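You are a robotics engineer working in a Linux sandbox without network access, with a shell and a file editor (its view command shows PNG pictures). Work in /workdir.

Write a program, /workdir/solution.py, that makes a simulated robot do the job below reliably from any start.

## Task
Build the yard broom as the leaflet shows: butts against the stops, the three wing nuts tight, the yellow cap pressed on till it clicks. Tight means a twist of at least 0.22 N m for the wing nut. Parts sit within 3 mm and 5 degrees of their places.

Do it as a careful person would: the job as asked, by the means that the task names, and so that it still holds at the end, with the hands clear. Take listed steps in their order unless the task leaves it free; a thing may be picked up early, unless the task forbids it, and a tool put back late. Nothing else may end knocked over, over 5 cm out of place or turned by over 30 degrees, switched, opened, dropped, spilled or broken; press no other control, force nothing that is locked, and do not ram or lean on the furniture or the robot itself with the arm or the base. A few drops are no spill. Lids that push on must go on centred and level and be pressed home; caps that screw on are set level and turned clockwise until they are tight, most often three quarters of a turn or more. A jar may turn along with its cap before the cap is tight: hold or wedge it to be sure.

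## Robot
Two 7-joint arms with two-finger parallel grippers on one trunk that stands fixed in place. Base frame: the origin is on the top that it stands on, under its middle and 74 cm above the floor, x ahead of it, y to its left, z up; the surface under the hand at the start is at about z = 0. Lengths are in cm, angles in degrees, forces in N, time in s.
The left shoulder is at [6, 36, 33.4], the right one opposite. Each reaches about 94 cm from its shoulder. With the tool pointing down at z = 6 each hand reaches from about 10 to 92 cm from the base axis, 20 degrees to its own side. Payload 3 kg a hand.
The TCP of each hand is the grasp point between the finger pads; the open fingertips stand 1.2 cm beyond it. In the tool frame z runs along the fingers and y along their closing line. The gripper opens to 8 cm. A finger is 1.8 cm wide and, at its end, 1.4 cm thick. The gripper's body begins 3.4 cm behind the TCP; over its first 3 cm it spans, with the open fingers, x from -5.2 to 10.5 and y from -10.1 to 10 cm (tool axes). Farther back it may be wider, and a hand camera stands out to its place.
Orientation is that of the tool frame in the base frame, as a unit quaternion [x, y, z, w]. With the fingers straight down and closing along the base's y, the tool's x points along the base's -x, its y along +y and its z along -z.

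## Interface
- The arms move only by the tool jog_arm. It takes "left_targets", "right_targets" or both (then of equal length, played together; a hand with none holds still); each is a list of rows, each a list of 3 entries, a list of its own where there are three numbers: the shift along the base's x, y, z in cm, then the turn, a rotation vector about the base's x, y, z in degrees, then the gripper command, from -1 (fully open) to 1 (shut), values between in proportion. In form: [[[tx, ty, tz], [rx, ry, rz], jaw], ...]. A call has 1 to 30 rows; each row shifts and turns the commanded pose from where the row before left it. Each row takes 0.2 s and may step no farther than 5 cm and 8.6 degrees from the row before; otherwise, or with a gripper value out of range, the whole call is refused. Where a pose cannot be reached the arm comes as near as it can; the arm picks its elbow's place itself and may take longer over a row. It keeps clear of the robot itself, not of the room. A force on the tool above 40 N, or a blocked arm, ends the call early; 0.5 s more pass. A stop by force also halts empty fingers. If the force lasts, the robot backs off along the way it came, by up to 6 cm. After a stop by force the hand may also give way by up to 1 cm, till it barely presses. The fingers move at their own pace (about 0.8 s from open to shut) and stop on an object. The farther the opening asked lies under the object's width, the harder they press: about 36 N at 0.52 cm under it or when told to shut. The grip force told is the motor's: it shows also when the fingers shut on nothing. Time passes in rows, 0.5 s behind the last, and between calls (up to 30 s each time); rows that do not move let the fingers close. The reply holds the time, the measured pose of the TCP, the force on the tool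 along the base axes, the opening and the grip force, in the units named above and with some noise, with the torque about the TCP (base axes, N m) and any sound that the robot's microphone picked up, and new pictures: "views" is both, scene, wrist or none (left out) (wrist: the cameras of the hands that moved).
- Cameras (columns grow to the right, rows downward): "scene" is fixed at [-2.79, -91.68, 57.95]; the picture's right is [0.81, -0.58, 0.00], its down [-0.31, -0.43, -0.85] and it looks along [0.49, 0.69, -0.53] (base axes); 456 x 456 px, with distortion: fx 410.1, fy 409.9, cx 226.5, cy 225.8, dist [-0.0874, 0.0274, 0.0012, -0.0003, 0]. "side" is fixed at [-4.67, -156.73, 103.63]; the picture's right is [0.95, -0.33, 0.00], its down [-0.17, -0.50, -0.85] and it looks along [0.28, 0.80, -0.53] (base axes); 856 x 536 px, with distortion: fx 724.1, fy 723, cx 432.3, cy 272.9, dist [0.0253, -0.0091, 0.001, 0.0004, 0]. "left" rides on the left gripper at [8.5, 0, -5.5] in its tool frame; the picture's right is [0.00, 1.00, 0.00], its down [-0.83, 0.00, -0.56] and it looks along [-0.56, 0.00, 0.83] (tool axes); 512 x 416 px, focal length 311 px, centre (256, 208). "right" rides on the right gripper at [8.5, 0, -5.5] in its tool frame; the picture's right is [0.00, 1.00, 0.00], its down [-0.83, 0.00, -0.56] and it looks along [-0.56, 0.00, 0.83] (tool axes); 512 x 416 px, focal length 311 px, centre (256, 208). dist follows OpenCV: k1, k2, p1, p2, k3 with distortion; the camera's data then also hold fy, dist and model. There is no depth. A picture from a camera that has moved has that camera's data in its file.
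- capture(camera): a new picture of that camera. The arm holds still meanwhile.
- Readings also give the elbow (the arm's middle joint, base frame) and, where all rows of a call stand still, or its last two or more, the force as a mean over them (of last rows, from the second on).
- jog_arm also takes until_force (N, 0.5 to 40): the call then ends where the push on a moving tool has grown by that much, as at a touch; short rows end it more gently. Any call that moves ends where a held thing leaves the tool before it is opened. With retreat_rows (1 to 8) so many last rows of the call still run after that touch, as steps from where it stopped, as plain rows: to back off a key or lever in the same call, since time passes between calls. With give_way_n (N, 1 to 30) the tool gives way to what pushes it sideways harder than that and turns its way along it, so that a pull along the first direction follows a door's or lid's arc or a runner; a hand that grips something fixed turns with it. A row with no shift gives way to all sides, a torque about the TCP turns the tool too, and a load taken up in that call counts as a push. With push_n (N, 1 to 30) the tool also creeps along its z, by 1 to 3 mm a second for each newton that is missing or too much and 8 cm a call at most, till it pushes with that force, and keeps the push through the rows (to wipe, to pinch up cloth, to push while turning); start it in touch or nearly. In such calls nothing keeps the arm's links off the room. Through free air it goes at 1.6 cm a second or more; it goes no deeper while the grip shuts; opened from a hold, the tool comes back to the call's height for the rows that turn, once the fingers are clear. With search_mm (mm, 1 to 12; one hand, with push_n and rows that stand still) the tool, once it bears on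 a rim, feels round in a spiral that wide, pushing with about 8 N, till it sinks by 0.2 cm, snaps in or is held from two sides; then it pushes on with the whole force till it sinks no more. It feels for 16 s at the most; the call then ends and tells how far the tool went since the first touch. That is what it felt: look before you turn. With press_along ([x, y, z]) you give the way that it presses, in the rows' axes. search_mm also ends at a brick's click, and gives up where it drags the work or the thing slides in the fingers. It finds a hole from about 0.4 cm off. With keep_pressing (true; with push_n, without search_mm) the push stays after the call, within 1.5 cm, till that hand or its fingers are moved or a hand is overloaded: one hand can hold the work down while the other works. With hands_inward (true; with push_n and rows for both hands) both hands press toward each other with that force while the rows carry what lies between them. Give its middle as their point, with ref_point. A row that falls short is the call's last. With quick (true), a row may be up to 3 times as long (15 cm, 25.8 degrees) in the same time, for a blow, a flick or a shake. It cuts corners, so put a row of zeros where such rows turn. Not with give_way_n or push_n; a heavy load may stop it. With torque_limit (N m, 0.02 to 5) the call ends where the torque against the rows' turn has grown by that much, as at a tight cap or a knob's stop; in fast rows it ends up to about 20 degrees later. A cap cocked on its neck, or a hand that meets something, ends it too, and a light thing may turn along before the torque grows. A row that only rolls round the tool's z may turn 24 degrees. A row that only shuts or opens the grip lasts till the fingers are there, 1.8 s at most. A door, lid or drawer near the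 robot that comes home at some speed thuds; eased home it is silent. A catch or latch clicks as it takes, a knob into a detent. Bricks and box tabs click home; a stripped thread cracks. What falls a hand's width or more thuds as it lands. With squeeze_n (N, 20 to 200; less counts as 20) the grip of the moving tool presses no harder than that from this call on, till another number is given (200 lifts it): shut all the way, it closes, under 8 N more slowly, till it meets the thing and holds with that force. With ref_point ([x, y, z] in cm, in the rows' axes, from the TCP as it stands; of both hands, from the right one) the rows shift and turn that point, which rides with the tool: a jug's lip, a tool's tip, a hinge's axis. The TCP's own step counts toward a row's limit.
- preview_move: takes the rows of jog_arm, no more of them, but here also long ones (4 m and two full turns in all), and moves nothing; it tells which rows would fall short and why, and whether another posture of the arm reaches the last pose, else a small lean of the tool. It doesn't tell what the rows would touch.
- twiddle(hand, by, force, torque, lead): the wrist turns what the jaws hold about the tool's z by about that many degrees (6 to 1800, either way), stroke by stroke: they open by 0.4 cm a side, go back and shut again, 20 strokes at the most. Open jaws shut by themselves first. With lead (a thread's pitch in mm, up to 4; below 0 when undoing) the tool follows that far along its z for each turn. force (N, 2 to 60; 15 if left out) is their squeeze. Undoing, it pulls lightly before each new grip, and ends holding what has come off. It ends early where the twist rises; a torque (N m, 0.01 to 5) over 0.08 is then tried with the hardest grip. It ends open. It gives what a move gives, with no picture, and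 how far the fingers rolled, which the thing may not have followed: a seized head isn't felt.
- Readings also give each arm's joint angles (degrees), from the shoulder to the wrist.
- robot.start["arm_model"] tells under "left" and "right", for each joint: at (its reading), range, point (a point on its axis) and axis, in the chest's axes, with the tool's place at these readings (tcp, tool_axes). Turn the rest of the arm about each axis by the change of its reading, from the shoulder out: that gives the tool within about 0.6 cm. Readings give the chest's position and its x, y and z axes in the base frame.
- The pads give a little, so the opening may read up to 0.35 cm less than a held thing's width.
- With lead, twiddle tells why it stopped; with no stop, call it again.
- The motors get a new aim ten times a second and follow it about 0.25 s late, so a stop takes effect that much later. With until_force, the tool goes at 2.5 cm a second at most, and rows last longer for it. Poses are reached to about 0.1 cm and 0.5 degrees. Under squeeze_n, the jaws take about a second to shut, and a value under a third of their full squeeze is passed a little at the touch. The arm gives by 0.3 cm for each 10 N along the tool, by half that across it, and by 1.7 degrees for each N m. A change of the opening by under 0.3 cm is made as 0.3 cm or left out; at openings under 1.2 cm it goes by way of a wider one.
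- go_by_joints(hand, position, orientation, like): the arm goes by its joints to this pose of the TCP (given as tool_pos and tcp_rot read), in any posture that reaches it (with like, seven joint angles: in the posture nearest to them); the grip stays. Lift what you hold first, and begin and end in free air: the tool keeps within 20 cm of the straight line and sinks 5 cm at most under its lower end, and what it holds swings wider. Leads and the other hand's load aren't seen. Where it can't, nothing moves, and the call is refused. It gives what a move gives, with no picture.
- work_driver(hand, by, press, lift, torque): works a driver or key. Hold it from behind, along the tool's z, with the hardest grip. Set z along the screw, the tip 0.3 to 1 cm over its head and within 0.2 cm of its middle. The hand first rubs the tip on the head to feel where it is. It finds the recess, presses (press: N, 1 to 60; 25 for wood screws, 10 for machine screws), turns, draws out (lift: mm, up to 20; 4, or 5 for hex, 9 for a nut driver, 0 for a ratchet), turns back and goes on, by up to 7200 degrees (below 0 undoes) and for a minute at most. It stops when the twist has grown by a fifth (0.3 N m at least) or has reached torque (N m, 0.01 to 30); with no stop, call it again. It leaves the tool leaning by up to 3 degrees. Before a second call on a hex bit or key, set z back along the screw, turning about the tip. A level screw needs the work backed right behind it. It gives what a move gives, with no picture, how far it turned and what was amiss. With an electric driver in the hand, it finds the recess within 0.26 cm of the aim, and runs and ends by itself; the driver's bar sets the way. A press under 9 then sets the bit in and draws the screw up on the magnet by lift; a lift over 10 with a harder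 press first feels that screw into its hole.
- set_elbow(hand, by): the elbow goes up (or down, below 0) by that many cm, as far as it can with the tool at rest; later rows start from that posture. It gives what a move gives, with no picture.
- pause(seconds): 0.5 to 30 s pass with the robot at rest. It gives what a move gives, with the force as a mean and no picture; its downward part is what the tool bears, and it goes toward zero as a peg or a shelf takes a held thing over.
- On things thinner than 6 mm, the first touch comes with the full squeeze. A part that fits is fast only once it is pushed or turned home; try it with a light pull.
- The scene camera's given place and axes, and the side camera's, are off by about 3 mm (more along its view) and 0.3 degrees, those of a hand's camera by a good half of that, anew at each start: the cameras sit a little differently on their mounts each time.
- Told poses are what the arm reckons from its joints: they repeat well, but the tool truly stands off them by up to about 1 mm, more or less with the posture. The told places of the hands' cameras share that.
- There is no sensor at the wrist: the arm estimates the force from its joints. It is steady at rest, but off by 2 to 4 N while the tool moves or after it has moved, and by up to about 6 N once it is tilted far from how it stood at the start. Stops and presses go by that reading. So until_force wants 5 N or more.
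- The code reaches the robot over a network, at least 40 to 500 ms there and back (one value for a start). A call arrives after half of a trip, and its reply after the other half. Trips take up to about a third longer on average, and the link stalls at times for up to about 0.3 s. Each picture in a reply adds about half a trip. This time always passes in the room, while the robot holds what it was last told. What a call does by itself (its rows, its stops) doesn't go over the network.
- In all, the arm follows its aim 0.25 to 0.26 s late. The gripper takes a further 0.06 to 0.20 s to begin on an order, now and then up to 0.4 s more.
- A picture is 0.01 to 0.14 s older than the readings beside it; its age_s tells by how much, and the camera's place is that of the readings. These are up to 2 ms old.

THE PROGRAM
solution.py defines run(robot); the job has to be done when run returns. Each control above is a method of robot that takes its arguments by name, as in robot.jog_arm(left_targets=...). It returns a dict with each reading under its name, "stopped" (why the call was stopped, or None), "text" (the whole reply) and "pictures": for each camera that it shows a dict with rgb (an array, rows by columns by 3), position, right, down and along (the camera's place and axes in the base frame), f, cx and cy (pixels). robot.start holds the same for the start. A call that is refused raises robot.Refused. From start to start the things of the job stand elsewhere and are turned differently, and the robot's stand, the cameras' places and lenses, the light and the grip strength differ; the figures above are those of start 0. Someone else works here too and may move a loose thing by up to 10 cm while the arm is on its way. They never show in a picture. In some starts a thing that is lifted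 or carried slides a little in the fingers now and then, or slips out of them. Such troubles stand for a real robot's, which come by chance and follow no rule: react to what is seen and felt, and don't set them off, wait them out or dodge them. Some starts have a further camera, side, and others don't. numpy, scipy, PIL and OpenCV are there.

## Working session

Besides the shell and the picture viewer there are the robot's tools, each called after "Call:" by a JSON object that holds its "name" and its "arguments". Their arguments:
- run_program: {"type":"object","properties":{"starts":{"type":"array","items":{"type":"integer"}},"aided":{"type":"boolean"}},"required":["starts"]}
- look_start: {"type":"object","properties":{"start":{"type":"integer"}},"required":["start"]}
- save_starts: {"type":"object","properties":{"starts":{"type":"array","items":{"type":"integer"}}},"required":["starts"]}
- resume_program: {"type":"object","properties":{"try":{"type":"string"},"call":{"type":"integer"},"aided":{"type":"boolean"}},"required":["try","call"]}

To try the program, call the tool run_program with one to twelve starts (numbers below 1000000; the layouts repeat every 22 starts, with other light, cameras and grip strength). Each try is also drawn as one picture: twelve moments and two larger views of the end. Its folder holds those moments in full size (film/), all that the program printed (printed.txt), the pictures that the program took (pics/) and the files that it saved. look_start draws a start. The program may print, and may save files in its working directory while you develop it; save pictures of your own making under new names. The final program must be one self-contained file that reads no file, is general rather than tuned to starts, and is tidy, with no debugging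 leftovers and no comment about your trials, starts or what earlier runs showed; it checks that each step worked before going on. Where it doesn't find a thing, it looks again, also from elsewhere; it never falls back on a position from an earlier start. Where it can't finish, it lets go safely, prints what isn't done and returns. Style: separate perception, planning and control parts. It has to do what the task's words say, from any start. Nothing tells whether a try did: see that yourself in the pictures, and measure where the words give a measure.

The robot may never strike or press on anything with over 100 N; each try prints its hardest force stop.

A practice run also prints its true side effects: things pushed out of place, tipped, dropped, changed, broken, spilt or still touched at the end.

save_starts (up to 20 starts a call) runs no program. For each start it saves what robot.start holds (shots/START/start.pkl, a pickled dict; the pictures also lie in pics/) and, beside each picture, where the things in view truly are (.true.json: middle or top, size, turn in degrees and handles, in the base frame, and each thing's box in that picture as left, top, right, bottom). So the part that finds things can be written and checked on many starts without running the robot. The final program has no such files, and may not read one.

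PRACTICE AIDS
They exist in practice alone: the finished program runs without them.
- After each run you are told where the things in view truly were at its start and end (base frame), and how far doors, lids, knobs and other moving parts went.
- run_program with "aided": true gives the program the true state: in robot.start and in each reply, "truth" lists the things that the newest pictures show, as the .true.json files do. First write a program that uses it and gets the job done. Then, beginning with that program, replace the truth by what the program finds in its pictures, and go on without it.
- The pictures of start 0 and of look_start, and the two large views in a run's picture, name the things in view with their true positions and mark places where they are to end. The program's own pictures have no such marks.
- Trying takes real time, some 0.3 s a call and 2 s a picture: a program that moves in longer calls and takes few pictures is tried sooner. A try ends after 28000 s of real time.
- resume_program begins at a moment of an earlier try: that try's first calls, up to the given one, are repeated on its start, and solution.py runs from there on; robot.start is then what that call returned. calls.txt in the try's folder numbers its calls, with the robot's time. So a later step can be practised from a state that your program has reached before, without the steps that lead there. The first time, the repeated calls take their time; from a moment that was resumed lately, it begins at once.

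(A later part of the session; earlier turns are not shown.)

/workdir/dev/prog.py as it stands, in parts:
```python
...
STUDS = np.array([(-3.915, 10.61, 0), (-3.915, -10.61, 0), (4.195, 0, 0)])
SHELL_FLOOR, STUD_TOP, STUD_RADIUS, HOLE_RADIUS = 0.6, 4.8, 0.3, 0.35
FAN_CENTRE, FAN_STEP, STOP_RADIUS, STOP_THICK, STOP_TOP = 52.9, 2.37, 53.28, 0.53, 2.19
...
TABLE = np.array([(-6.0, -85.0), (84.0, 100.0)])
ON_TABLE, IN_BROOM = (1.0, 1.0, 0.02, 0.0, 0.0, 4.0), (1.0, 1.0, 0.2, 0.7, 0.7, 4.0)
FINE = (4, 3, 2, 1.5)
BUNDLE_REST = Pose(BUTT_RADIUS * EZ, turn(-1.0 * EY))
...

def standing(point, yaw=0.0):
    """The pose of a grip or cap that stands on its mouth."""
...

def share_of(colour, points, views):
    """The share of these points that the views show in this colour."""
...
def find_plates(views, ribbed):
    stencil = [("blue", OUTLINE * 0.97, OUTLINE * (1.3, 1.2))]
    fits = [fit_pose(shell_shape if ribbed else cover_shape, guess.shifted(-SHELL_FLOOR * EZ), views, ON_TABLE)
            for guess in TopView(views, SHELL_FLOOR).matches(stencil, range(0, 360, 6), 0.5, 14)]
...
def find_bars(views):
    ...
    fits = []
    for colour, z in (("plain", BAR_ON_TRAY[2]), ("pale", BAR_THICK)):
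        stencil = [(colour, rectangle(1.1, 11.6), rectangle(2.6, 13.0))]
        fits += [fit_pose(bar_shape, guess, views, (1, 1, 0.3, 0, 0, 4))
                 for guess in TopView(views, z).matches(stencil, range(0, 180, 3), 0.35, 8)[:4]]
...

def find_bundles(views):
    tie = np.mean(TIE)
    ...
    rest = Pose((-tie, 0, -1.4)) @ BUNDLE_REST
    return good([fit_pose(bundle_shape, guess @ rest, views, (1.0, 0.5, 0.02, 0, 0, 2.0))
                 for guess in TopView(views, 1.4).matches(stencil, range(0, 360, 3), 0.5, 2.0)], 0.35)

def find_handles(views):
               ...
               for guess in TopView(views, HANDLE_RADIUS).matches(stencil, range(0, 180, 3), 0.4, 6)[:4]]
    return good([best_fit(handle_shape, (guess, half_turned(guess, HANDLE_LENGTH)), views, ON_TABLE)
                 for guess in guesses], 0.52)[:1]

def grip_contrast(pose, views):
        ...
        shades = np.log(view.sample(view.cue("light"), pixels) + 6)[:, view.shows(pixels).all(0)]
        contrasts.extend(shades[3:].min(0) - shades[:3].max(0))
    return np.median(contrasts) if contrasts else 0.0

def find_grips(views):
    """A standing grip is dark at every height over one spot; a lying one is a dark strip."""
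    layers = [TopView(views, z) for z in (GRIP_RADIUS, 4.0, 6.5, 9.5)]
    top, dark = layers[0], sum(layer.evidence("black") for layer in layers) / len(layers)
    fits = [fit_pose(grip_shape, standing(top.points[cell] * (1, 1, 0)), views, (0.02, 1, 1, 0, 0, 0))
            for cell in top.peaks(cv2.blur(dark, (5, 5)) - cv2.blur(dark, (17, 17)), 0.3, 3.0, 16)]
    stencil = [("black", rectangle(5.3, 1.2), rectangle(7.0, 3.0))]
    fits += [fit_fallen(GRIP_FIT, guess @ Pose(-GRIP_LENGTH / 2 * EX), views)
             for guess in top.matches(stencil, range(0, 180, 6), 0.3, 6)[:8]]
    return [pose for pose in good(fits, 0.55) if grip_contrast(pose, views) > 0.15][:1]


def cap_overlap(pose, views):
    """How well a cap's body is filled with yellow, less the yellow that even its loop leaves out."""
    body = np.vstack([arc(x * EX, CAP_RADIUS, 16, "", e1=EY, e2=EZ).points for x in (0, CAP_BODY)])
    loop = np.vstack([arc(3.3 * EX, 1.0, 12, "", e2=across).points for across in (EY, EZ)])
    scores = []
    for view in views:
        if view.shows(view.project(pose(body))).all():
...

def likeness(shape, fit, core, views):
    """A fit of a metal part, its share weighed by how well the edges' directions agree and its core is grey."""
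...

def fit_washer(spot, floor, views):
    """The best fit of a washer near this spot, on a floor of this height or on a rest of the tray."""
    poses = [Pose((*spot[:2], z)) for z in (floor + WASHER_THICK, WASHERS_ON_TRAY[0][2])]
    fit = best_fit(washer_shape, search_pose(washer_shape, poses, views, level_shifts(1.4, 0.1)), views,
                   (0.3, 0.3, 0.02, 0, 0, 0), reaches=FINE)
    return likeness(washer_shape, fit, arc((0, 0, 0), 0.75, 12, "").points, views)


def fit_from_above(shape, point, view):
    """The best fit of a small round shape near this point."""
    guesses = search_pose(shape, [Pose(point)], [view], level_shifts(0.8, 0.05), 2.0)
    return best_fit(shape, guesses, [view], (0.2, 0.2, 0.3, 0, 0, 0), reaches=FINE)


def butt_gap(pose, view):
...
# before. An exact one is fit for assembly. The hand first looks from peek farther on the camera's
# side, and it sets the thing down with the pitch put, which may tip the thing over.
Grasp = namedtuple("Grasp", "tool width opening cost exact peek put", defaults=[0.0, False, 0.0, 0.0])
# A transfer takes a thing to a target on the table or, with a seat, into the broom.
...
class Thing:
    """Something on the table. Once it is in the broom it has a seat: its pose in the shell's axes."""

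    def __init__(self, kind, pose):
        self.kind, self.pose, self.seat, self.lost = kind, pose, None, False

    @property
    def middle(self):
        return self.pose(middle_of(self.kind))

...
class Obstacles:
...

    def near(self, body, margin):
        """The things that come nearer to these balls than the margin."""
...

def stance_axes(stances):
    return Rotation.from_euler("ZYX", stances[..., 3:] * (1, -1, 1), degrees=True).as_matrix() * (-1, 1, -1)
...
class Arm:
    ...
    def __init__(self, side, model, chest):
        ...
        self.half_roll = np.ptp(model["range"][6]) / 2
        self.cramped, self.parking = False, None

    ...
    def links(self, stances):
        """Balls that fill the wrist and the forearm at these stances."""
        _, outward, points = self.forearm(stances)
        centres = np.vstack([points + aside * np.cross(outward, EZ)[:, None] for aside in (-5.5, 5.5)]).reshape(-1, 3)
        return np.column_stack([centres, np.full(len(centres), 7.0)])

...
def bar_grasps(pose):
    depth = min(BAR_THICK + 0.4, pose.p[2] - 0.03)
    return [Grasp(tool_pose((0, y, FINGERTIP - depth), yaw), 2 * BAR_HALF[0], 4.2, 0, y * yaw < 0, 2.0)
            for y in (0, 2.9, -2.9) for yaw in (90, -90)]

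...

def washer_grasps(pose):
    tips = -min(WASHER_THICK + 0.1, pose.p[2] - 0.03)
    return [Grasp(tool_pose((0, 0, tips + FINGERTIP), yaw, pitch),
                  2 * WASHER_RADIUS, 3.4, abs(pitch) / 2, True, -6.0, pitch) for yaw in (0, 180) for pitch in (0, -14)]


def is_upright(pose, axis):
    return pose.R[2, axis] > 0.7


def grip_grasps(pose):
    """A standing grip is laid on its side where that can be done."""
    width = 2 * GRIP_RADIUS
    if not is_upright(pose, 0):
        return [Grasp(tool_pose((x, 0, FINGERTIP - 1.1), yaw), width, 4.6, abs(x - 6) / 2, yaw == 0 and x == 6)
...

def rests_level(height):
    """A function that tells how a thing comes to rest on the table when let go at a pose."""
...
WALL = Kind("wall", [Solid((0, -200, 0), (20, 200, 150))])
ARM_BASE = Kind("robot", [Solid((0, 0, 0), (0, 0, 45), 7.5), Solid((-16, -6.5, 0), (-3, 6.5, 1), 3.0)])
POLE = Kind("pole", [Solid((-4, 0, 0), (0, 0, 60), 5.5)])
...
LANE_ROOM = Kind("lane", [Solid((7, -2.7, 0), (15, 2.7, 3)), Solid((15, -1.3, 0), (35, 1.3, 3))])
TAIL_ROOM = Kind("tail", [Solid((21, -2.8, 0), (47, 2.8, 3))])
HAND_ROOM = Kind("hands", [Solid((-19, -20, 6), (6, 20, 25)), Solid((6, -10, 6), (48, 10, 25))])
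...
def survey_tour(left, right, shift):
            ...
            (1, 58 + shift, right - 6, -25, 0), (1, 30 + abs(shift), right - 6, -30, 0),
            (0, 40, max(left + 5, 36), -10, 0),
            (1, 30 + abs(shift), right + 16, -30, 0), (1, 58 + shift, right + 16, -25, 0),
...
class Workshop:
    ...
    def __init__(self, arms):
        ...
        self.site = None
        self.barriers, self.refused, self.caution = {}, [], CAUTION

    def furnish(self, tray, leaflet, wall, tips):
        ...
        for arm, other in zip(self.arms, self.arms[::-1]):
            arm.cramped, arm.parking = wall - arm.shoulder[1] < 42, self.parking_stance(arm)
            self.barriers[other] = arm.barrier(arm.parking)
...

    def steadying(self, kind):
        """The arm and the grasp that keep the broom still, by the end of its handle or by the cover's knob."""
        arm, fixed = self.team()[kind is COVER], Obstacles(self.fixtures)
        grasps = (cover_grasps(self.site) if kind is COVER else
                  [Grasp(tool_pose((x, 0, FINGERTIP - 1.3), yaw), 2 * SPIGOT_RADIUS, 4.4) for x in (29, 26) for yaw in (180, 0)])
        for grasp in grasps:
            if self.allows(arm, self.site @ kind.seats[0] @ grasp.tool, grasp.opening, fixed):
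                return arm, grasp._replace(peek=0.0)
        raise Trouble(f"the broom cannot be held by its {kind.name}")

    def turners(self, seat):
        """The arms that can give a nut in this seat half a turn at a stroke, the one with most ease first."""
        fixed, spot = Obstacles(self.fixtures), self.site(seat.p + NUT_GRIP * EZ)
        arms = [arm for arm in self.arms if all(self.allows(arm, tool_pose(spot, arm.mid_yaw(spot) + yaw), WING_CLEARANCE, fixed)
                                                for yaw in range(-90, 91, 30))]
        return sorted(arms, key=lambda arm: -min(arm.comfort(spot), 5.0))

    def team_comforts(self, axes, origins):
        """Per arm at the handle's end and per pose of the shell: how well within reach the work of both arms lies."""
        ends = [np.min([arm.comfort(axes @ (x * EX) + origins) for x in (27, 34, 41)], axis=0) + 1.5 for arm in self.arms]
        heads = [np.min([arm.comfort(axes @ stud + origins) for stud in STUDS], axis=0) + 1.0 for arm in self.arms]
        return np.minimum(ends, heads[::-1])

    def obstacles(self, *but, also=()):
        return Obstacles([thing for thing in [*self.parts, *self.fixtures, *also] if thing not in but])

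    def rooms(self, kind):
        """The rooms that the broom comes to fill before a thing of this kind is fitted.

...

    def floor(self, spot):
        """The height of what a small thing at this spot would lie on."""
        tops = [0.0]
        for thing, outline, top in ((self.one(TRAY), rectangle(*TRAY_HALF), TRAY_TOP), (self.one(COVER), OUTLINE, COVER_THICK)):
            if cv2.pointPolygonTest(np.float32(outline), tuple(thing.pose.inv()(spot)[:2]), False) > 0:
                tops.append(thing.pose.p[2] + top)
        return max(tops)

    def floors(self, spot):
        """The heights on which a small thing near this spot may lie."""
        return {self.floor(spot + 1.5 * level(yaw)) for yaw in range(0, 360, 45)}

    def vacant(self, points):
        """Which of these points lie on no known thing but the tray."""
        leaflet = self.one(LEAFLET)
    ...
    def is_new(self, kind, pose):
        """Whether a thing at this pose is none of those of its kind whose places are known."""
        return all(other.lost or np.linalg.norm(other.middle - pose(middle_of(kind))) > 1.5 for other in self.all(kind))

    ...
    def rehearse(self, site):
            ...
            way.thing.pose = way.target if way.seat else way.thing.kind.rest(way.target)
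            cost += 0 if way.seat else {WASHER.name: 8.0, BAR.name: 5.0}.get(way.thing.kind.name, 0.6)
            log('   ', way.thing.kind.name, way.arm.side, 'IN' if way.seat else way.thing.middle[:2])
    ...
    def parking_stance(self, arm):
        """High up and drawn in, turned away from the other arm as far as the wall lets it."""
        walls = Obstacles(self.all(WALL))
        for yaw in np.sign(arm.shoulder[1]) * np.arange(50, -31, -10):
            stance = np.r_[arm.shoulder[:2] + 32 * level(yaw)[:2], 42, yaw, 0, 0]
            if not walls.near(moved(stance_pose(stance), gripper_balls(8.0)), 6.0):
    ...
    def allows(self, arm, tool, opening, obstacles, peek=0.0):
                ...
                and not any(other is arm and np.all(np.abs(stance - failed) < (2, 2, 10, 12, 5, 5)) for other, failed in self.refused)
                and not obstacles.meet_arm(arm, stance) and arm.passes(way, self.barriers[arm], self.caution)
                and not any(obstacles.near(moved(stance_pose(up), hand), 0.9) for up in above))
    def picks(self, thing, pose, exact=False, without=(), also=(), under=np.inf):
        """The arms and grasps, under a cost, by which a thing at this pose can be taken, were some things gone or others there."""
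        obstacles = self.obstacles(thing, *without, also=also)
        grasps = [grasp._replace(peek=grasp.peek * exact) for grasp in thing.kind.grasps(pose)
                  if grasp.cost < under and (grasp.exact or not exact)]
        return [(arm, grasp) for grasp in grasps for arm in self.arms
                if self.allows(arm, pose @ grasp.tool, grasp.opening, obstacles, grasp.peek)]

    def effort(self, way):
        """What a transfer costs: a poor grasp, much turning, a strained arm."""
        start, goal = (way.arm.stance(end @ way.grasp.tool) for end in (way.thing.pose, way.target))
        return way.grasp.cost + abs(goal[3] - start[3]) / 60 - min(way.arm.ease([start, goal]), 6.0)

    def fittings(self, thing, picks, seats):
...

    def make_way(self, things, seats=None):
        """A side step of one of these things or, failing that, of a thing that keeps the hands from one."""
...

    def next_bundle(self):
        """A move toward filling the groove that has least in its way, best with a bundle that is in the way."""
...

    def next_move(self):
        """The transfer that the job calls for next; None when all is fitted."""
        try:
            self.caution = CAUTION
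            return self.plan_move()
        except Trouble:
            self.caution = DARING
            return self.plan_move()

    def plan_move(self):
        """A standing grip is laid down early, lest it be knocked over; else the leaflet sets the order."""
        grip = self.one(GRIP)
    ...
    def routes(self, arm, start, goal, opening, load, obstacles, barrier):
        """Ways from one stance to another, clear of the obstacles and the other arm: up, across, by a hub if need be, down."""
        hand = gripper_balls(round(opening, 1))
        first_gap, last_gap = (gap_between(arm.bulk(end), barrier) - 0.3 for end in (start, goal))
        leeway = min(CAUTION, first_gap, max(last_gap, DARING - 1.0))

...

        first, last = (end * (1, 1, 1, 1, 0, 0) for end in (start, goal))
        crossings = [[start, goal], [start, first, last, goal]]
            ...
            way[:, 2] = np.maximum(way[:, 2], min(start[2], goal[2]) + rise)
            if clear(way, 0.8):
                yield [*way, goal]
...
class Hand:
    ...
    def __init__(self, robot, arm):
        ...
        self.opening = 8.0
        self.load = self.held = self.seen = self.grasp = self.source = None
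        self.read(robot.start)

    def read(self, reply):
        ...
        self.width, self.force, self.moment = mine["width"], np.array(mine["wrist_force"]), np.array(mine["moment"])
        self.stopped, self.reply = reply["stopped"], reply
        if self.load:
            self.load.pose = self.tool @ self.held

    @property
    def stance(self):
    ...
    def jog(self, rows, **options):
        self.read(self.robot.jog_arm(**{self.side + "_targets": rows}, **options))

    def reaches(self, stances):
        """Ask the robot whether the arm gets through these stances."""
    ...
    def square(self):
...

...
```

View /workdir/tmp/m.png

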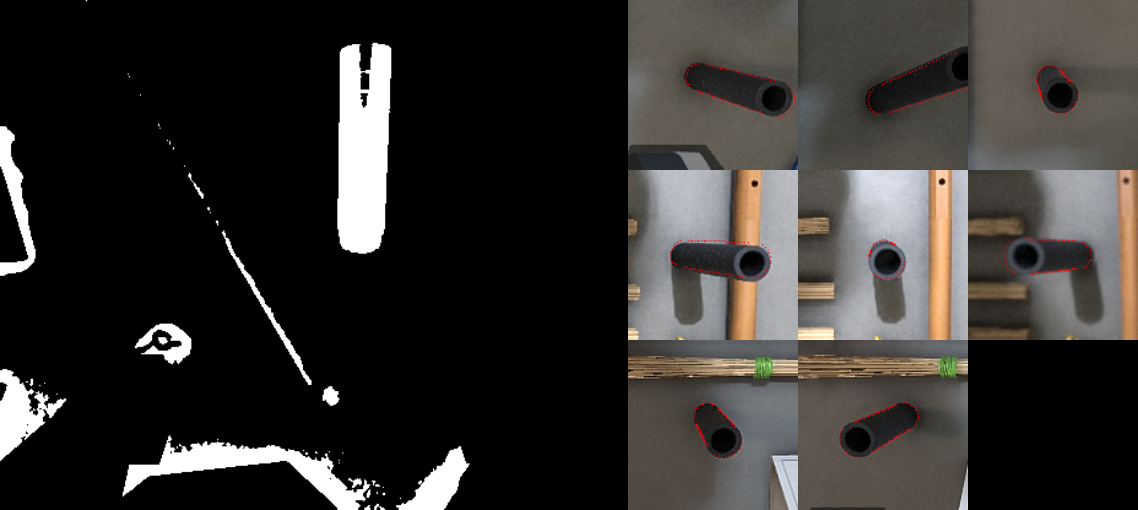

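```bash
cd /workdir && python3 - <<'E'
import sys; sys.path.insert(0,'/workdir/dev')
from ed import *
sub('p20','''                "black": lambda: (np.abs(red - blue + 0.15) < 0.4) & (green < np.percentile(green, 70) - 0.5),
''','''                "dusky": lambda: (np.abs(red - blue + 0.15) < 0.4) & (green < np.percentile(green, 70) - 0.45),
                "black": lambda: (np.abs(red - blue) < 0.5) & (green < np.percentile(green, 70) - 0.75),
''')
cut('p30','def find_grips','def cap_overlap','''def find_grips(views):
    """A standing grip is dark at every height over one spot; a lying one is a dark strip."""
    layers, fits = [TopView(views, z) for z in (GRIP_RADIUS, 4.0, 6.5, 9.5)], []
    for colour in ("black", "dusky"):
        top, dark = layers[0], sum(layer.evidence(colour) for layer in layers) / len(layers)
        guesses = [standing(top.points[cell] * (1, 1, 0))
                   for cell in top.peaks(cv2.blur(dark, (5, 5)) - cv2.blur(dark, (17, 17)), 0.4, 3.0, 10)]
        guesses += [guess @ Pose(-GRIP_LENGTH / 2 * EX) for guess in
                    top.matches([(colour, rectangle(5.3, 1.2), rectangle(7.0, 3.0))], range(0, 180, 4), 0.45, 6)[:6]]
        for guess in guesses:
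            guess, = search_pose(grip_shape, [guess], views, level_shifts(1.2, 0.2), 2.0)
            fits.append(fit_pose(grip_shape, guess, views, (0.02, 1, 1, 0, 0, 0)) if is_upright(guess, 0)
                        else fit_lying(grip_shape, guess, views, GRIP_LENGTH / 2))
    fits = [fit._replace(share=(2 * fit.share + fit.ends) / 3) for fit in fits if grip_contrast(fit.pose, views) > 0.15]
    return good(fits, 0.55)[:1]


''')
cut('p40','def is_upright','def grip_grasps','')
sub('p30','''def standing(point''','''def is_upright(pose, axis):
    return pose.R[2, axis] > 0.7


def standing(point''')
sub('p30','''def share_of(colour''','''def fit_lying(shape, guess, views, middle=0.0, slack=ON_TABLE):
    """The fit of a thing that lies flat or else, where that fits far better, on top of other things."""
    flat = fit_pose(shape, guess, views, slack)
    if flat.share > 0.65 or len(views) > 3:
        return flat
    centre = guess(middle * EX)
    toward = views[-1].eye.p - centre
    axes = Pose(centre, turn(guess.yaw * EZ))
    fits = [fit_pose(shape, guess.shifted(rise * toward / toward[2]), views, FALLEN, (12, 8, 5, 3, 2, 1.5),
                     axes.shifted(rise * toward / toward[2])) for rise in (0.8, 2.0, 3.2)]
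    return max([flat, *fits], key=lambda fit: fit.share + 0.12 * (fit is flat))


def share_of(colour''')
sub('p30','''FINE = (4, 3, 2, 1.5)''','''FALLEN = (1.0, 1.0, 0.5, 3.0, 3.0, 4.0)
FINE = (4, 3, 2, 1.5)''')
E
sed -i 's/^prog.fit_fallen.*//; s/^  rep(.16.,.*/  rep("16",[V("039_start16",246)],Pose((14.9,69.5,1.47),turn(30*EZ)))/; s/^  for run,n,a,b,sh in refits.*/  for run,n,a,b,sh in ():/' tmp/q.py
cat >> tmp/q.py <<'E'
if mode!='s':
  for d in sorted(glob.glob('runs/03[689]*')):
    n=None
    for l in open(d+'/log.txt'):
        if "'views': 'wrist'" in l: n=int(l.split()[0][1:])
        m=re.match(rf'found grip {P}',l)
        if m: rep(d[-2:],[V(d[5:],n)],pp(m.groups()))
E
python3 build.py; (python3 tmp/q.py s > tmp/o1.txt 2>&1 &) ; python3 tmp/q.py l; sleep 100; echo; cat tmp/o1.txt
```

```text
16 OK 0.70/0.62/0.39 0.45/1.00/0.25 | 16b OK 0.82/0.71/0.36 0.46/1.00/0.37 | 24 BAD - 0.55/0.26/0.33 | 24 BAD - 0.53/1.00/0.33 | 26 BAD - 0.51/1.00/0.15 | 10 BAD - - | t7 BAD - 0.53/0.19/0.39 | 16 BAD - - | 
10 OK 1.00/1.00/1.01 0.65/1.00/0.16 | t7 OK 0.79/0.92/1.02 0.53/0.34/0.22 | t0 OK 0.68/0.68/0.69 0.64/1.00/0.40 | t1 OK 0.84/0.90/1.24 0.42/0.15/0.16 | 11 OK 0.89/0.79/1.13 0.68/1.00/0.30 | t2 OK 0.81/0.60/0.76 0.58/1.00/0.26 | t3 OK 1.00/1.00/0.57 0.46/0.27/0.29 | t4 OK 0.86/0.80/0.65 0.56/1.00/0.16 | t5 OK 0.89/0.95/0.57 0.64/1.00/0.27 | t6 OK 0.78/1.00/1.02 0.69/1.00/0.38 | t8 OK 0.89/0.90/0.38 0.43/0.15/0.42 | t9 OK 0.98/1.00/0.59 0.43/0.58/0.41 | 13 OK 0.68/0.73/0.63 - | 14 OK 0.87/0.91/0.84 0.57/0.60/0.49 | 16 OK 0.76/0.68/0.55 0.45/0.13/0.35 | 17 OK 0.97/1.00/0.84 0.61/0.86/0.18 | 18 OK 0.65/0.60/1.01 0.48/0.19/0.30 | 19 OK 0.94/0.95/1.27 0.46/0.41/0.43 | 20 OK 0.62/0.29/0.75 0.46/0.18/0.19 | 21 OK 0.82/1.00/0.60 - | 22 OK 0.95/0.96/0.65 0.41/0.18/0.38 | 23 OK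 0.70/0.46/0.98 0.50/0.22/0.25 | 24 OK 1.00/1.00/0.68 0.41/0.41/0.53 | 25 OK 0.95/1.00/0.57 0.44/0.43/0.21 | 26 OK 0.69/0.73/0.59 - | 27 OK 0.83/0.77/0.49 0.40/0.18/0.15 | 28 OK 0.69/1.00/0.97 0.66/1.00/0.32 | 29 OK 0.89/0.80/1.17 0.41/0.06/0.33 | 30 OK 0.96/1.00/0.60 0.55/0.50/0.32 | 31 OK 0.95/0.88/0.64 0.45/0.58/0.29 | 32 OK 1.00/1.00/0.58 0.65/1.00/0.20 | 33 OK 1.00/1.00/0.97 0.64/1.00/0.28 | 
```

```bash
cd /workdir && python3 - <<'E'
import sys; sys.path.insert(0,'/workdir/dev')
from ed import *
sub('p20','if crosswise.sum() > 3 else 1.0)','if crosswise.sum() > 3 else 0.3)')
sub('p30','''    fits = [fit._replace(share=(2 * fit.share + fit.ends) / 3) for fit in fits if grip_contrast(fit.pose, views) > 0.15]
    return good(fits, 0.55)[:1]''','''    return good([fit._replace(share=0.55 * fit.share + 0.25 * fit.ends + 0.3 * min(grip_contrast(fit.pose, views), 0.7))
                 for fit in fits], 0.6)[:1]''')
E
python3 build.py; grep -h -B4 "^found grip" runs/038_start10/log.txt runs/036_start24/log.txt| cut -c1-120;  cat > tmp/q2.py <<'E'
import sys; sys.path.insert(0,'/workdir/dev')
from refits import *
for d in sorted(glob.glob('runs/03[689]*')):
    ns=[]
    for l in open(d+'/log.txt'):
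        if "'views': 'wrist'" in l: ns.append(int(l.split()[0][1:]))
        m=re.match(rf'found grip {P}',l)
        if m:
            t=pp(m.groups()); v=V(d[5:],ns[-1]); r=find_grips([v]); print(d,f(t),[f(x) for x in r],v.project(t(5.5*EX)),grip_contrast(t,[v]),fit_pose(grip_shape,t,[v],ON_TABLE)[1:])
E
python3 tmp/q2.py
```

```text
  #346 476.0 L4 [59.6  26.18 27.88] [ 19.9 -20.1   0.3] F[-1.3  1.  -1.4] Mz0.21 w7.99 e1   {'stops so far': '1, the har
  #347 477.9 go_by_joints L0 [59.6  26.23 27.88] [ 19.9 -19.9   0.1] F[-0.4  0.4 -1.4] Mz0.17 w7.99 e0 {'hand': 'left', 
  #348 478.7 L1 [59.6  26.23 27.89] [ 19.9 -19.9   0.1] F[-0.4  0.5 -1.4] Mz0.17 w7.99 e0   {'stops so far': '1, the har
  #349 479.6 L1 [59.6  26.23 27.89] [ 19.9 -19.9   0.1] F[-0.5  0.4 -1.3] Mz0.17 w7.99 e0 {'views': 'wrist'}  {'stops so
found grip (35.44,21.91,1.47 y135.1 t0.0,0.0)
--
  #69 135.0 L4 [21.67 -8.03 19.44] [-59.8 -31.1   0.1] F[ 0.9 -0.7 -0.6] Mz0.04 w7.99 e1   
  #70 135.9 go_by_joints L0 [21.68 -7.99 19.5 ] [-59.7 -31.2   0.3] F[ 0.  -0.2 -1. ] Mz0.0 w7.99 e1 {'hand': 'left', 'p
  #71 137.1 L3 [21.22 -7.28 27.88] [-60.1 -19.9  -0.2] F[ 0.3 -0.5  1. ] Mz-0.01 w7.99 e-0   
  #72 138.0 L1 [21.22 -7.29 27.87] [-60.1 -19.9  -0.2] F[ 0.3 -0.7  0.9] Mz-0.01 w7.99 e-0 {'views': 'wrist'}  
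found grip (18.45,-0.86,0.00 y0.0 t90.0,0.0)
--
  #90 158.8 L4 [17.79  3.98 26.29] [103.  -12.5  -0.3] F[ 0.7 -1.9 -0.2] Mz-0.14 w7.99 e-0   
  #91 160.0 L2 [17.37  5.3  28.02] [100.9 -19.8   0.4] F[ 2.4  0.2 -0.1] Mz-0.22 w7.99 e-6   
  #92 162.1 go_by_joints L0 [17.39  5.3  28.07] [100.9 -19.8   0.4] F[ 2.1 -1.3  1.1] Mz-0.32 w7.99 e11 {'hand': 'left',
  #93 162.9 L1 [17.4   5.31 28.06] [100.9 -19.8   0.4] F[ 2.  -1.3  1.1] Mz-0.31 w7.99 e11 {'views': 'wrist'}  
found grip (-6.37,-0.56,-0.00 y0.0 t90.0,0.0)
runs/036_start24 (18.45,-0.86,0.00 y0.0 t90.0,0.0) [] [267.136 117.7  ] 0.44252896 (0.4861111111111111, 0.3)
runs/036_start24 (-6.37,-0.56,-0.00 y0.0 t90.0,0.0) ['(20.47,-6.93,1.47 y119.9 t0.0,0.0)'] [501.086 178.164] -0.039741278 (0.7560975609756098, 0.6666666666666666)
runs/036_start26 (54.51,51.44,1.47 y161.2 t0.0,0.0) ['(54.52,51.47,1.69 y161.3 t-0.6,-0.0)'] [206.959 121.529] -0.35028195 (0.9583333333333334, 1.0)
runs/038_start10 (35.44,21.91,1.47 y135.1 t0.0,0.0) [] [ 357.408 -104.854] 0.0 (0.0, 0.0)
runs/038_start7 (19.04,-8.10,1.47 y119.8 t0.0,0.0) [] [356.242 -68.417] 0.0 (0.0, 0.0)
runs/039_start16 (39.39,-12.92,1.47 y91.9 t0.0,0.0) [] [ 89.613 -65.371] 0.0 (0.0, 0.0)
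```

```bash
cd /workdir && cat > tmp/edit1.py <<'E'
import sys; sys.path.insert(0,'/workdir/dev')
from ed import *
# ---------------- perception
sub('p30','''ON_TABLE, IN_BROOM = (1.0, 1.0, 0.02, 0.0, 0.0, 4.0), (1.0, 1.0, 0.2, 0.7, 0.7, 4.0)
FALLEN = (1.0, 1.0, 0.5, 3.0, 3.0, 4.0)''','''# How far a fit may stray, in shift and turn, by what the thing lies on.
ON_TABLE, RAISED, FALLEN = (1, 1, 0.02, 0, 0, 4), (1, 1, 0.2, 0.7, 0.7, 4), (1, 1, 0.5, 3, 3, 4)''')
sub('p30','contrasts.extend(shades[3:].min(0) - shades[:3].max(0))','contrasts.extend(shades[3:].mean(0) - np.median(shades[:3], axis=0))')
cut('p30','def fit_lying','def share_of','''def fit_fallen(shape, guess, views, middle):
    """The best fit, with its height and tilt left free, of a thing that may lie on top of others."""
    centre = guess(middle)
    toward = views[-1].eye.p - centre
    lifts = np.outer((0.0, 1.0, 2.0, 3.2), toward / toward[2])
    return max((fit_pose(shape, guess.shifted(lift), views, FALLEN, (12, 8, 5, 3, 2, 1.5), Pose(centre + lift, guess.R))
                for lift in lifts), key=lambda fit: fit.share)


def fit_lying(shape, guess, views, middle=(0, 0, 0), slack=ON_TABLE):
    """The fit of a thing that lies flat or else, where that fits far better, on top of other things."""
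    flat = fit_pose(shape, guess, views, slack)
    if flat.share > 0.65 or len(views) > 3:
        return flat
    return max(flat, fit_fallen(shape, guess, views, middle), key=lambda fit: fit.share + 0.12 * (fit is flat))


def within(corners, points):
    """Which of these points lie in a convex polygon whose corners run anticlockwise."""
    sides, offsets = np.roll(corners, -1, axis=0) - corners, np.asarray(points)[..., None, :2] - corners
    return np.all(sides[:, 0] * offsets[..., 1] > sides[:, 1] * offsets[..., 0], axis=-1)


''')
sub('p30','fit_lying(grip_shape, guess, views, GRIP_LENGTH / 2)','fit_lying(grip_shape, guess, views, GRIP_LENGTH / 2 * EX)')
sub('p30','''[fit_pose(shell_shape if ribbed else cover_shape, guess.shifted(-SHELL_FLOOR * EZ), views, ON_TABLE)''',
 '''[fit_lying(shell_shape if ribbed else cover_shape, guess.shifted(-SHELL_FLOOR * EZ), views)''')
sub('p30','''[fit_pose(bar_shape, guess, views, (1, 1, 0.3, 0, 0, 4))''','''[fit_lying(bar_shape, guess, views, slack=(1, 1, 0.3, 0, 0, 4))''')
sub('p30','''for colour, z in (("plain", BAR_ON_TRAY[2]), ("pale", BAR_THICK)):''','''for colour, z in (("plain", BAR_ON_TRAY[2]), ("pale", BAR_THICK), ("pale", BAR_ON_TRAY[2])):''')
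sub('p30','''def find_bundles(views):''','''def on_its_tie(fit, views):
    """A fit of a bundle slid along to where the tie shows, for the sticks look alike all along."""
    xs = np.arange(-1.0, 22.0, 0.1)
    ridge, green = fit.pose([[(x, y, 0.9) for y in (-0.4, 0, 0.4)] for x in xs]), 0
    for view in views:
        green = green + view.sample(np.float32(view.mask("green")), view.project(ridge)).mean(1) * view.shows(view.project(ridge[:, 1]))
    green = ndimage.uniform_filter1d(green, 17)
    if green.max() < 0.3:
        hidden = not any(view.shows(view.project(fit.pose([(x, 0, 1.0) for x in TIE]))).all() for view in views)
        return fit._replace(share=fit.share * hidden)
    off = xs[np.argmax(green)] - np.mean(TIE)
    return fit if abs(off) < 0.6 else fit._replace(pose=fit.pose @ Pose(off * EX))


def find_bundles(views):''')
sub('p30','''    return good([fit_pose(bundle_shape, guess @ rest, views, (1.0, 0.5, 0.02, 0, 0, 2.0))
                 for guess in TopView(views, 1.4).matches(stencil, range(0, 360, 3), 0.5, 2.0)], 0.35)''',
'''    return good([on_its_tie(fit_lying(bundle_shape, guess @ rest, views, tie * EX, (1, 0.5, 0.02, 0, 0, 2)), views)
                 for guess in TopView(views, 1.4).matches(stencil, range(0, 360, 3), 0.4, 1.8)], 0.35)''')
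sub('p30','''    return good([best_fit(handle_shape, (guess, half_turned(guess, HANDLE_LENGTH)), views, ON_TABLE)
                 for guess in guesses], 0.52)[:1]''','''    guesses += [half_turned(guess, HANDLE_LENGTH) for guess in guesses]
    fits = [fit_lying(handle_shape, guess, views, HANDLE_LENGTH / 2 * EX) for guess in guesses]
    return good([fit._replace(share=0.75 * fit.share + 0.25 * fit.ends) for fit in fits], 0.48)[:1]''')
sub('p30','''def likeness(''','''def find_blots(views, cover):
    """Spots where something that is not blue lies on the cover, which is at this pose."""
    top = TopView(views, cover.p[2] + COVER_THICK + 0.3, 0.2)
    scores = cv2.blur(np.float32((top.evidence("blue") < 0) & within(OUTLINE * 0.98, cover.inv()(top.points))), (7, 7))
    return [top.points[cell] for cell in top.peaks(scores, 0.45, 2.0, 6)]


def likeness(''')
cut('p30','def fit_washer','def fit_from_above','''def fit_washer(spot, floor, views):
    """The best fit of a washer near this spot: on a floor of this height, on a rest of the tray, or leaning."""
    flat = [Pose((*spot[:2], z)) for z in (floor + WASHER_THICK, max(floor + WASHER_THICK, WASHERS_ON_TRAY[0][2]))]
    tilted = [Pose((*spot[:2], floor + 0.15 + np.sin(np.radians(tilt))), turn(yaw * EZ) @ turn(tilt * EY))
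              for tilt in (22, 40) for yaw in range(0, 360, 30)]
    core, best = arc((0, 0, 0), 0.75, 12, "").points, Fit(flat[0], 0.0, 0.0)
    for poses, slack in ((flat, (0.3, 0.3, 0.02, 0, 0, 0)), (tilted, (0.3, 0.3, 0.1, 6, 6, 0))):
        for guess in search_pose(washer_shape, poses, views, level_shifts(1.4, 0.1), keep=2) if best.share < 0.62 else ():
            fit = likeness(washer_shape, fit_pose(washer_shape, guess, views, slack, FINE), core, views)
            best = max(best, fit, key=lambda fit: fit.share)
    return best


''')
# ---------------- planning
sub('p40','''# side, and it sets the thing down with the pitch put, which may tip the thing over.
Grasp = namedtuple("Grasp", "tool width opening cost exact peek put", defaults=[0.0, False, 0.0, 0.0])''',
'''# side, and it sets the thing down with the pitch put, which may tip the thing over. With touch,
# the fingertips go on down till they meet what the thing lies on. Shut fingers drag a thing.
Grasp = namedtuple("Grasp", "tool width opening cost exact peek put touch", defaults=[0.0, False, 0.0, 0.0, False])''')
sub('p40','''    """Something on the table. Once it is in the broom it has a seat: its pose in the shell's axes."""

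    def __init__(self, kind, pose):
        self.kind, self.pose, self.seat, self.lost = kind, pose, None, False
''','''    """Something on the table. Once it is in the broom it has a seat: its pose in the shell's axes.

    Some parts have yet to be brought home after that.
    """

    def __init__(self, kind, pose):
        self.kind, self.pose, self.seat, self.home, self.lost = kind, pose, None, False, False
''')
cut('p40','    def near(self, body','def stance_axes','''    def gaps(self, body, reach):
        """How near these balls come to each solid, counted up to reach; below zero they are in it."""
        span = body[:, 3].max() + reach
        low, high = body[:, :3].min(0) - span, body[:, :3].max(0) + span
        gaps = np.full(len(self.things), float(reach))
        for n in np.flatnonzero(np.all((self.centres + self.spans > low) & (self.centres - self.spans < high), 1)):
            beyond = np.abs((body[:, :3] - self.centres[n]) @ self.axes[n]) - self.halves[n]
            outside = np.maximum(beyond, 0)
            distances = np.sqrt(np.einsum("ij,ij->i", outside, outside))
            if not distances.all():
                distances += np.minimum(beyond.max(1), 0)
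            gaps[n] = min(np.min(distances - body[:, 3]) - self.pads[n], reach)
        return gaps

    def near(self, body, margin):
        """The things that come nearer to these balls than the margin."""
        return list(dict.fromkeys(self.things[n] for n in np.flatnonzero(self.gaps(body, margin) < margin)))

    def arm_gaps(self, arm, stances):
        """How deep an arm's links go into each solid. The robot keeps clear of itself."""
        return self.gaps(arm.links(stances), 0.0) * [thing.kind not in (ARM_BASE, POLE) for thing in self.things]

    def pin(self, body):
        """Whether anything lies on top of these balls."""
        return np.any(self.gaps(body + (0, 0, 1.2, 0), 0.0) < self.gaps(body, 0.0) - 0.5)


''')
sub('p40','self.cramped, self.parking = False, None','''self.parking, self.wall = None, abs(self.shoulder[1]) + 15.0

    @property
    def cramped(self):
        """Whether the elbow can get to the wall on the left. Till that has been seen, it counts as near."""
        return self.wall - self.shoulder[1] < 42''')
sub('p40','''        """Balls that fill the wrist and the forearm at these stances."""''','''        """Balls that fill the wrist and the forearm at these stances, with room for the elbow to drift."""''')
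sub('p40','''np.full(len(centres), 7.0)])''','''np.tile(np.linspace(7.0, 10.0, 5), len(centres) // 5)])''')
sub('p40','''    depth = min(BAR_THICK + 0.4, pose.p[2] - 0.03)
    return [Grasp(tool_pose((0, y, FINGERTIP - depth), yaw), 2 * BAR_HALF[0], 4.2, 0, y * yaw < 0, 2.0)
            for y in (0, 2.9, -2.9) for yaw in (90, -90)]''','''    """The exact ones bring a hole into the camera's view. On top of other things, the fingers go as deep as they can."""
    depth = min(BAR_THICK + 0.4, pose.p[2] - 0.03)
    return [Grasp(tool_pose((0, y, FINGERTIP - deep), yaw), 2 * BAR_HALF[0], 4.2, cost + max(abs(y) - 3, 0),
                  y * yaw < 0 and abs(y) < 3, 2.0, touch=deep < BAR_THICK + 0.2)
            for y in (0, 2.9, -2.9, 5.5, -5.5) for yaw in (90, -90) for deep, cost in ((depth, 0), (0.0, LAST_RESORT))]''')
cut('p40','def washer_grasps','def grip_grasps','''def washer_grasps(pose):
    """Across any diameter of a washer that lies level, across the level one of a washer that leans."""
    if is_level(pose):
        on_rest = abs(pose.p[2] - WASHERS_ON_TRAY[0][2]) < 0.15
        tips = -WASHER_THICK - 0.1 if on_rest else 0.12 - WASHER_THICK
        return [Grasp(tool_pose((0, 0, tips + FINGERTIP), yaw, pitch), 2 * WASHER_RADIUS, 3.4,
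                      abs(pitch) / 2 + (yaw % 180 > 0), True, -6.0, pitch, not on_rest)
                for yaw in range(0, 360, 180 if on_rest else 30) for pitch in (0, -14)]
    downhill = heading(pose.R[:, 2])
    return [Grasp(pose.inv() @ tool_pose(pose.p + aside * level(downhill) + (FINGERTIP - 0.35) * EZ, downhill + yaw),
                  2 * WASHER_RADIUS, 3.4, 4 * aside) for aside in (0.0, 0.35, 0.65) for yaw in (0, 180)]


''')
sub('p40','''def rests_level(height):''','''def is_level(pose):
    return pose.R[2, 2] > np.cos(np.radians(5.0))


def rests_level(height):''')
sub('p40','''ARM_BASE = Kind("robot", [Solid((0, 0, 0), (0, 0, 45), 7.5),''','''ARM_BASE = Kind("robot", [Solid((0, 0, 0), (0, 0, 45), 9.0),''')
sub('p40','''            (0, 40, max(left + 5, 36), -10, 0),''','''            (0, 46, max(left + 10, 27), -10, 0),''')
sub('p40','''        self.barriers, self.refused, self.caution = {}, [], CAUTION''','''        self.barriers, self.refused, self.caution, self.dragging = {}, [], CAUTION, False''')
sub('p40','''            arm.cramped, arm.parking = wall - arm.shoulder[1] < 42, self.parking_stance(arm)''','''            arm.wall = wall
            arm.parking = self.parking_stance(arm)''')
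sub('p40','''        walls = Obstacles(self.all(WALL))
        for yaw in np.sign(arm.shoulder[1]) * np.arange(50, -31, -10):
            stance = np.r_[arm.shoulder[:2] + 32 * level(yaw)[:2], 42, yaw, 0, 0]''','''        walls, pinch = Obstacles(self.all(WALL)), np.clip(27 - arm.wall + arm.shoulder[1], 0, 10)
        for yaw in np.sign(arm.shoulder[1]) * np.arange(50, -31, -10):
            stance = np.r_[arm.shoulder[:2] + (32 + pinch) * level(yaw)[:2], 42 - 0.6 * pinch, yaw, 0, 0]''')
sub('p40','''        """High up and drawn in, turned away from the other arm as far as the wall lets it."""''','''        """High up and drawn in, turned away from the other arm, as far as the wall lets hand and elbow."""''')
sub('p40','''and not obstacles.meet_arm(arm, stance) and arm.passes''','''and not obstacles.arm_gaps(arm, way).any() and arm.passes''')
cut('p40','        obstacles = self.obstacles(thing, *without, also=also)','    def effort','''        obstacles = self.obstacles(thing, *without, also=also)
        askew = thing.kind not in (GRIP, CAP) and not is_level(pose) or thing.kind in (GRIP, CAP) and abs(pose.R[2, 0]) > 0.09
        if exact and askew or obstacles.pin(moved(pose, balls(thing.kind.solids))):
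            return []
        grasps = [grasp._replace(peek=grasp.peek * exact) for grasp in thing.kind.grasps(pose)
                  if grasp.cost < under and (grasp.exact or not exact)]
        return [(arm, grasp) for grasp in grasps for arm in self.arms
                if self.allows(arm, pose @ grasp.tool, grasp.opening, obstacles, grasp.peek)
                and not obstacles.near(moved(pose @ grasp.tool, gripper_balls(round(grasp.width, 1))), 0.0)]

''')
cut('p40','    def make_way','    def next_bundle','''    def drag(self, thing):
        """A pull of a thing, under the shut fingers, to where it can be taken or has more room; None if there is none."""
        others, body, middle = self.obstacles(thing), thing.body, thing.middle
        gaps = others.gaps(body, 2.0)
        top = np.max((body[:, 2] + body[:, 3])[np.linalg.norm((body[:, :3] - middle)[:, :2], axis=1) < 1.6])
        tools = [tool_pose((*middle[:2], top), yaw, pitch) @ Pose((-0.9 * np.sign(pitch), aside, -FINGERTIP))
                 for aside in (0, 0.8, -0.8) for pitch in (0, -20, 20) for yaw in thing.pose.yaw + np.arange(90, 450, 30)]
        touches = [(arm, tool) for tool in tools for arm in self.arms if self.allows(arm, tool, 0.0, others)]
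        merits = []
        for yaw, length in itertools.product(thing.pose.yaw + np.arange(0, 360, 30), (2.0, 4.0, 7.0)) if touches else ():
            shift = length * level(yaw)
            steps = [body + (*share * shift, 0) for share in np.linspace(0.2, 1, 5)]
            if np.all(others.gaps(np.vstack(steps), 2.0) > np.minimum(gaps, 0.2) - 0.15):
                costs = [grasp.cost for _, grasp in self.picks(thing, thing.pose.shifted(shift))]
                merits.append((np.sum(others.gaps(steps[-1], 2.0) - gaps) + 10 - min(costs, default=60) / 6 - length / 5, shift))
        for merit, shift in sorted(merits, key=lambda choice: -choice[0]):
            for arm, tool in touches[:24] if merit > 0 else ():
                if all(self.allows(arm, tool.shifted(share * shift), 0.0, others) for share in (0.5, 1)):
                    return Transfer(thing, arm, Grasp(thing.pose.inv() @ tool, 0.0, 0.0, touch=True), thing.pose.shifted(shift))

    def make_way(self, things, seats=None):
        """A side step of one of these things or, failing that, of a thing that keeps the hands from one; at last a drag."""
        blockers = (other for thing in things for other in self.parts if other is not thing and not other.seat
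                    and len(self.picks(thing, thing.pose, without=[other])) > len(self.picks(thing, thing.pose)))
        neighbours = (other for thing in things for other in self.in_the_way(thing.body, 2.0) if other is not thing)
        for way in itertools.chain((self.side_step(thing, seats) for thing in things), map(self.side_step, blockers),
                                   map(self.drag, itertools.chain(things, neighbours) if self.dragging else ())):
            if way:
                return way
        raise Trouble(f"the {things[0].kind.name} cannot be moved")

''')
cut('p40','    def next_move','    def plan_move','''    def next_move(self):
        """The transfer that the job calls for next; None when all is fitted. The means grow bolder till there is one."""
        for self.caution, self.dragging in ((CAUTION, False), (DARING, False), (DARING, True)):
            try:
                return self.plan_move()
            except Trouble:
                if self.dragging:
                    self.refused.clear()
                    raise

''')
sub('p40','''            cost += 0 if way.seat else {WASHER.name: 8.0, BAR.name: 5.0}.get(way.thing.kind.name, 0.6)''',
'''            cost += 0 if way.seat else 8.0 if way.grasp.opening == 0 else 3.0 if way.thing.kind in (WASHER, BAR) else 0.6''')
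cut('p40','        hand = gripper_balls(round(opening, 1))\n        first_gap','        first, last = (end','''        bodies = ([] if load is None else [load]) + [gripper_balls(round(opening, 1))]
        first_gap, last_gap = (gap_between(arm.bulk(end), barrier) - 0.3 for end in (start, goal))
        leeway = min(CAUTION, first_gap, max(last_gap, DARING - 1.0))
        margins = [np.minimum(obstacles.gaps(moved(stance_pose(start), body), 0.9),
                              np.maximum(obstacles.gaps(moved(stance_pose(goal), body), 0.9), 0.1)) - 0.1 for body in bodies]
        arm_margins = obstacles.arm_gaps(arm, start) * 1.1

        def clear(stances):
            stances = np.vstack([stances[:1]] + [between(a, b, 2.5, 6.0) for a, b in zip(stances, stances[1:])])
            if (arm.ease(stances[1:]) < min(0.0, arm.ease(start) - 1.0) or not arm.passes(stances, barrier, leeway)
                    or np.any(obstacles.arm_gaps(arm, stances[1:]) < arm_margins)):
                return False
            axes = stance_axes(stances)
            for body, margin in zip(bodies, margins):
                points = (body[:, :3] @ axes.transpose(0, 2, 1) + stances[:, None, :3]).reshape(-1, 3)
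                swept = np.column_stack([points, np.tile(body[:, 3], len(stances))])
                if (lowest(swept) < 0.5 or np.any(obstacles.gaps(swept, 0.9) < margin)
                        or body is load and gap_between(swept, barrier[:len(arm.HAND_BULK)]) < 2.0):
                    return False
            return True

''')
sub('p40','if clear(way, 0.8):','if clear(way):')
sub('p40','''        """Ways from one stance to another, clear of the obstacles and the other arm: up, across, by a hub if need be, down."""''',
'''        """Ways from one stance to another, clear of the obstacles and the other arm: up, across, by a hub if need be, down.

        A way may come as near to a thing as its ends do.
        """''')
cut('p40','    def steadying','    def turners','''    def steadying(self, kind):
        """The arm and the grasp that keep the broom still, by the end of its handle or by the cover's knob."""
        arm, fixed = self.team()[kind is COVER], Obstacles(self.fixtures)
        grasps = (cover_grasps(self.site) if kind is COVER else
                  [Grasp(tool_pose((x, 0, FINGERTIP - 0.65), yaw), 2 * SPIGOT_RADIUS, 3.6) for x in (29, 26, 23) for yaw in (180, 0)])
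        for grasp in grasps:
            if self.allows(arm, self.site @ kind.seats[0] @ grasp.tool, grasp.opening, fixed):
                return arm, grasp._replace(peek=0.0)
        raise Trouble(f"the broom cannot be held by its {kind.name}")

    def pushing(self):
        """The stance in which the shut fingers stand against the cap's loop, once the cap is home."""
        arm, end = self.team()[0], self.one(HANDLE).pose @ Pose((HANDLE_LENGTH - CAP_DEPTH + CAP_LENGTH + 0.9) * EX)
        return arm.stance(tool_pose((*end.p[:2], FINGERTIP + 0.6), end.yaw))

    def seat_at(self, kind, pose):
        """The free seat, if any, into which a thing at this pose has fallen when its turn had come."""
        earlier = STEPS[:[step[0] for step in STEPS].index(kind)]
        if kind in (SHELL, GRIP, CAP) or any(self.loose(step[0]) for step in earlier):
            return None
        small = kind is WASHER or kind is NUT
        points = np.zeros(3) if small else corners(kind.solids[0]._replace(pad=0.0))
        for seat in self.free_seats(kind):
            off = np.abs((self.site @ seat).inv()(pose(points)) - points - (kind is BUNDLE) * 1.8 * EX)
            if np.all(off < ((2.2, 0.6, 0.6) if kind is BUNDLE else (0.45, 0.45, 0.9))) and is_level(pose):
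                return seat

''')
cut('p40','    def floor(self','    def vacant','''    def floor(self, spot):
        """The height of what a small thing at this spot would lie on."""
        plates = ((self.one(TRAY), rectangle(*TRAY_HALF), TRAY_TOP), (self.one(COVER), OUTLINE, COVER_THICK))
        tops = [thing.pose.p[2] + top for thing, outline, top in plates if within(outline, thing.pose.inv()(spot))]
        if self.fitted(BUNDLE) and Obstacles(self.fitted(BUNDLE)).clearances(np.array([spot]))[0] < 0.5:
            tops.append(2.5)
        return max(tops, default=0.0)

    def floors(self, spot):
        """The heights on which a small thing near this spot may lie. A nut may have fallen on its stud."""
        on_stud = self.fitted(WASHER) and np.linalg.norm((self.site(STUDS) - spot)[:, :2], axis=1).min() < 1.5
        return {self.floor(spot + 1.5 * level(yaw)) for yaw in range(0, 360, 45)} | ({THREAD_START} if on_stud else set())

''')
sub('p40','''        return all(other.lost or np.linalg.norm(other.middle - pose(middle_of(kind))) > 1.5 for other in self.all(kind))''',
'''        places = [(other.middle, other.pose.p) for other in self.all(kind) if not other.lost]
        if kind is BUNDLE:
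            return all(np.linalg.norm(np.cross(np.subtract(ends, pose.p), pose.R[:, 0]), axis=1).max() > 1.2
                       or np.linalg.norm(ends[1] - pose.p) > 6.0 for ends in places)
        return all(np.linalg.norm((middle - pose(middle_of(kind)))[:2]) > 1.3 for middle, _ in places)''')
sub('p10','SHELL_FLOOR, STUD_TOP, STUD_RADIUS, HOLE_RADIUS = 0.6, 4.8, 0.3, 0.35','SHELL_FLOOR, STUD_TOP, THREAD_START, STUD_RADIUS, HOLE_RADIUS = 0.6, 4.8, 4.05, 0.3, 0.35')
sub('p40','''TAIL_ROOM = Kind("tail", [Solid((21, -2.8, 0), (47, 2.8, 3))])''','''TAIL_ROOM = Kind("tail", [Solid((21, -3.0, 0), (47, 3.0, 3))])''')
# ---------------- control
sub('p50','''        self.load = self.held = self.seen = self.grasp = self.source = None
''','''        self.load = self.held = self.seen = self.grasp = self.source = None
        self.clicked = False
''')
sub('p50','''        self.stopped, self.reply = reply["stopped"], reply
        if self.load:
            self.load.pose = self.tool @ self.held
''','''        self.stopped, self.reply = reply["stopped"], reply
        self.clicked |= "click" in str(reply.get("heard"))
        if self.load:
            self.load.pose = self.tool @ self.held
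''')
sub('p50','''        self.read(self.robot.jog_arm(**{self.side + "_targets": rows}, **options))
''','''        self.read(self.robot.jog_arm(**{self.side + "_targets": rows}, **options))
        if self.load and "left the tool" in str(self.stopped):
            raise Trouble(f"the {self.load.kind.name} slipped out of the fingers")
''')
sub('p50','''        joints = self.reply[self.side + "_joint angles"]
        if abs(joints[2]) > (8 if self.arm.cramped else 22) and self.tool.p[2] > 7.0:''','''        joints, elbow = self.reply[self.side + "_joint angles"], self.reply[self.side + "_elbow"]
        if abs(joints[2]) > (3 if elbow[1] > self.arm.wall - 19 else 22) and self.tool.p[2] > 7.0:''')
sub('p50','4 if self.arm.cramped else 26','3 if self.arm.cramped else 26')
cut('p50','    def feel(','    def sink','''    def push(self, shift, force, step):
        """Shift the tool slowly, and at last more slowly, till it pushes with this force; tell whether it came to that."""
        length = np.linalg.norm(shift)
        slow = min(length, 0.6)
        counts = (int(np.clip(np.ceil((length - slow) / step), 0, 24)), int(np.clip(np.ceil(slow / min(step, 0.15)), 1, 6)))
        self.jog([self.row(unit(shift) * part / count) for part, count in zip((length - slow, slow), counts)
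                  for _ in range(count)], until_force=force)
        return bool(self.stopped)

    def feel(self, shift, force=6.0, step=0.3):
        """Shift the tool till something is met; tell whether it was. The force reading wavers, so a touch must repeat."""
        goal, met = self.tool.p + shift, np.inf
        for _ in range(4):
            left = (goal - self.tool.p) @ unit(shift)
            if not self.push(left * unit(shift), force, step if met == np.inf else 0.15):
                return False
            left = (goal - self.tool.p) @ unit(shift)
            if left < 0.15 or met - left < 0.15:
                break
            met = left
        return True

''')
E
python3 tmp/edit1.py && python3 build.py && python3 -c "import sys; sys.path.insert(0,'dev'); import prog"
```

```text
(no output)
```

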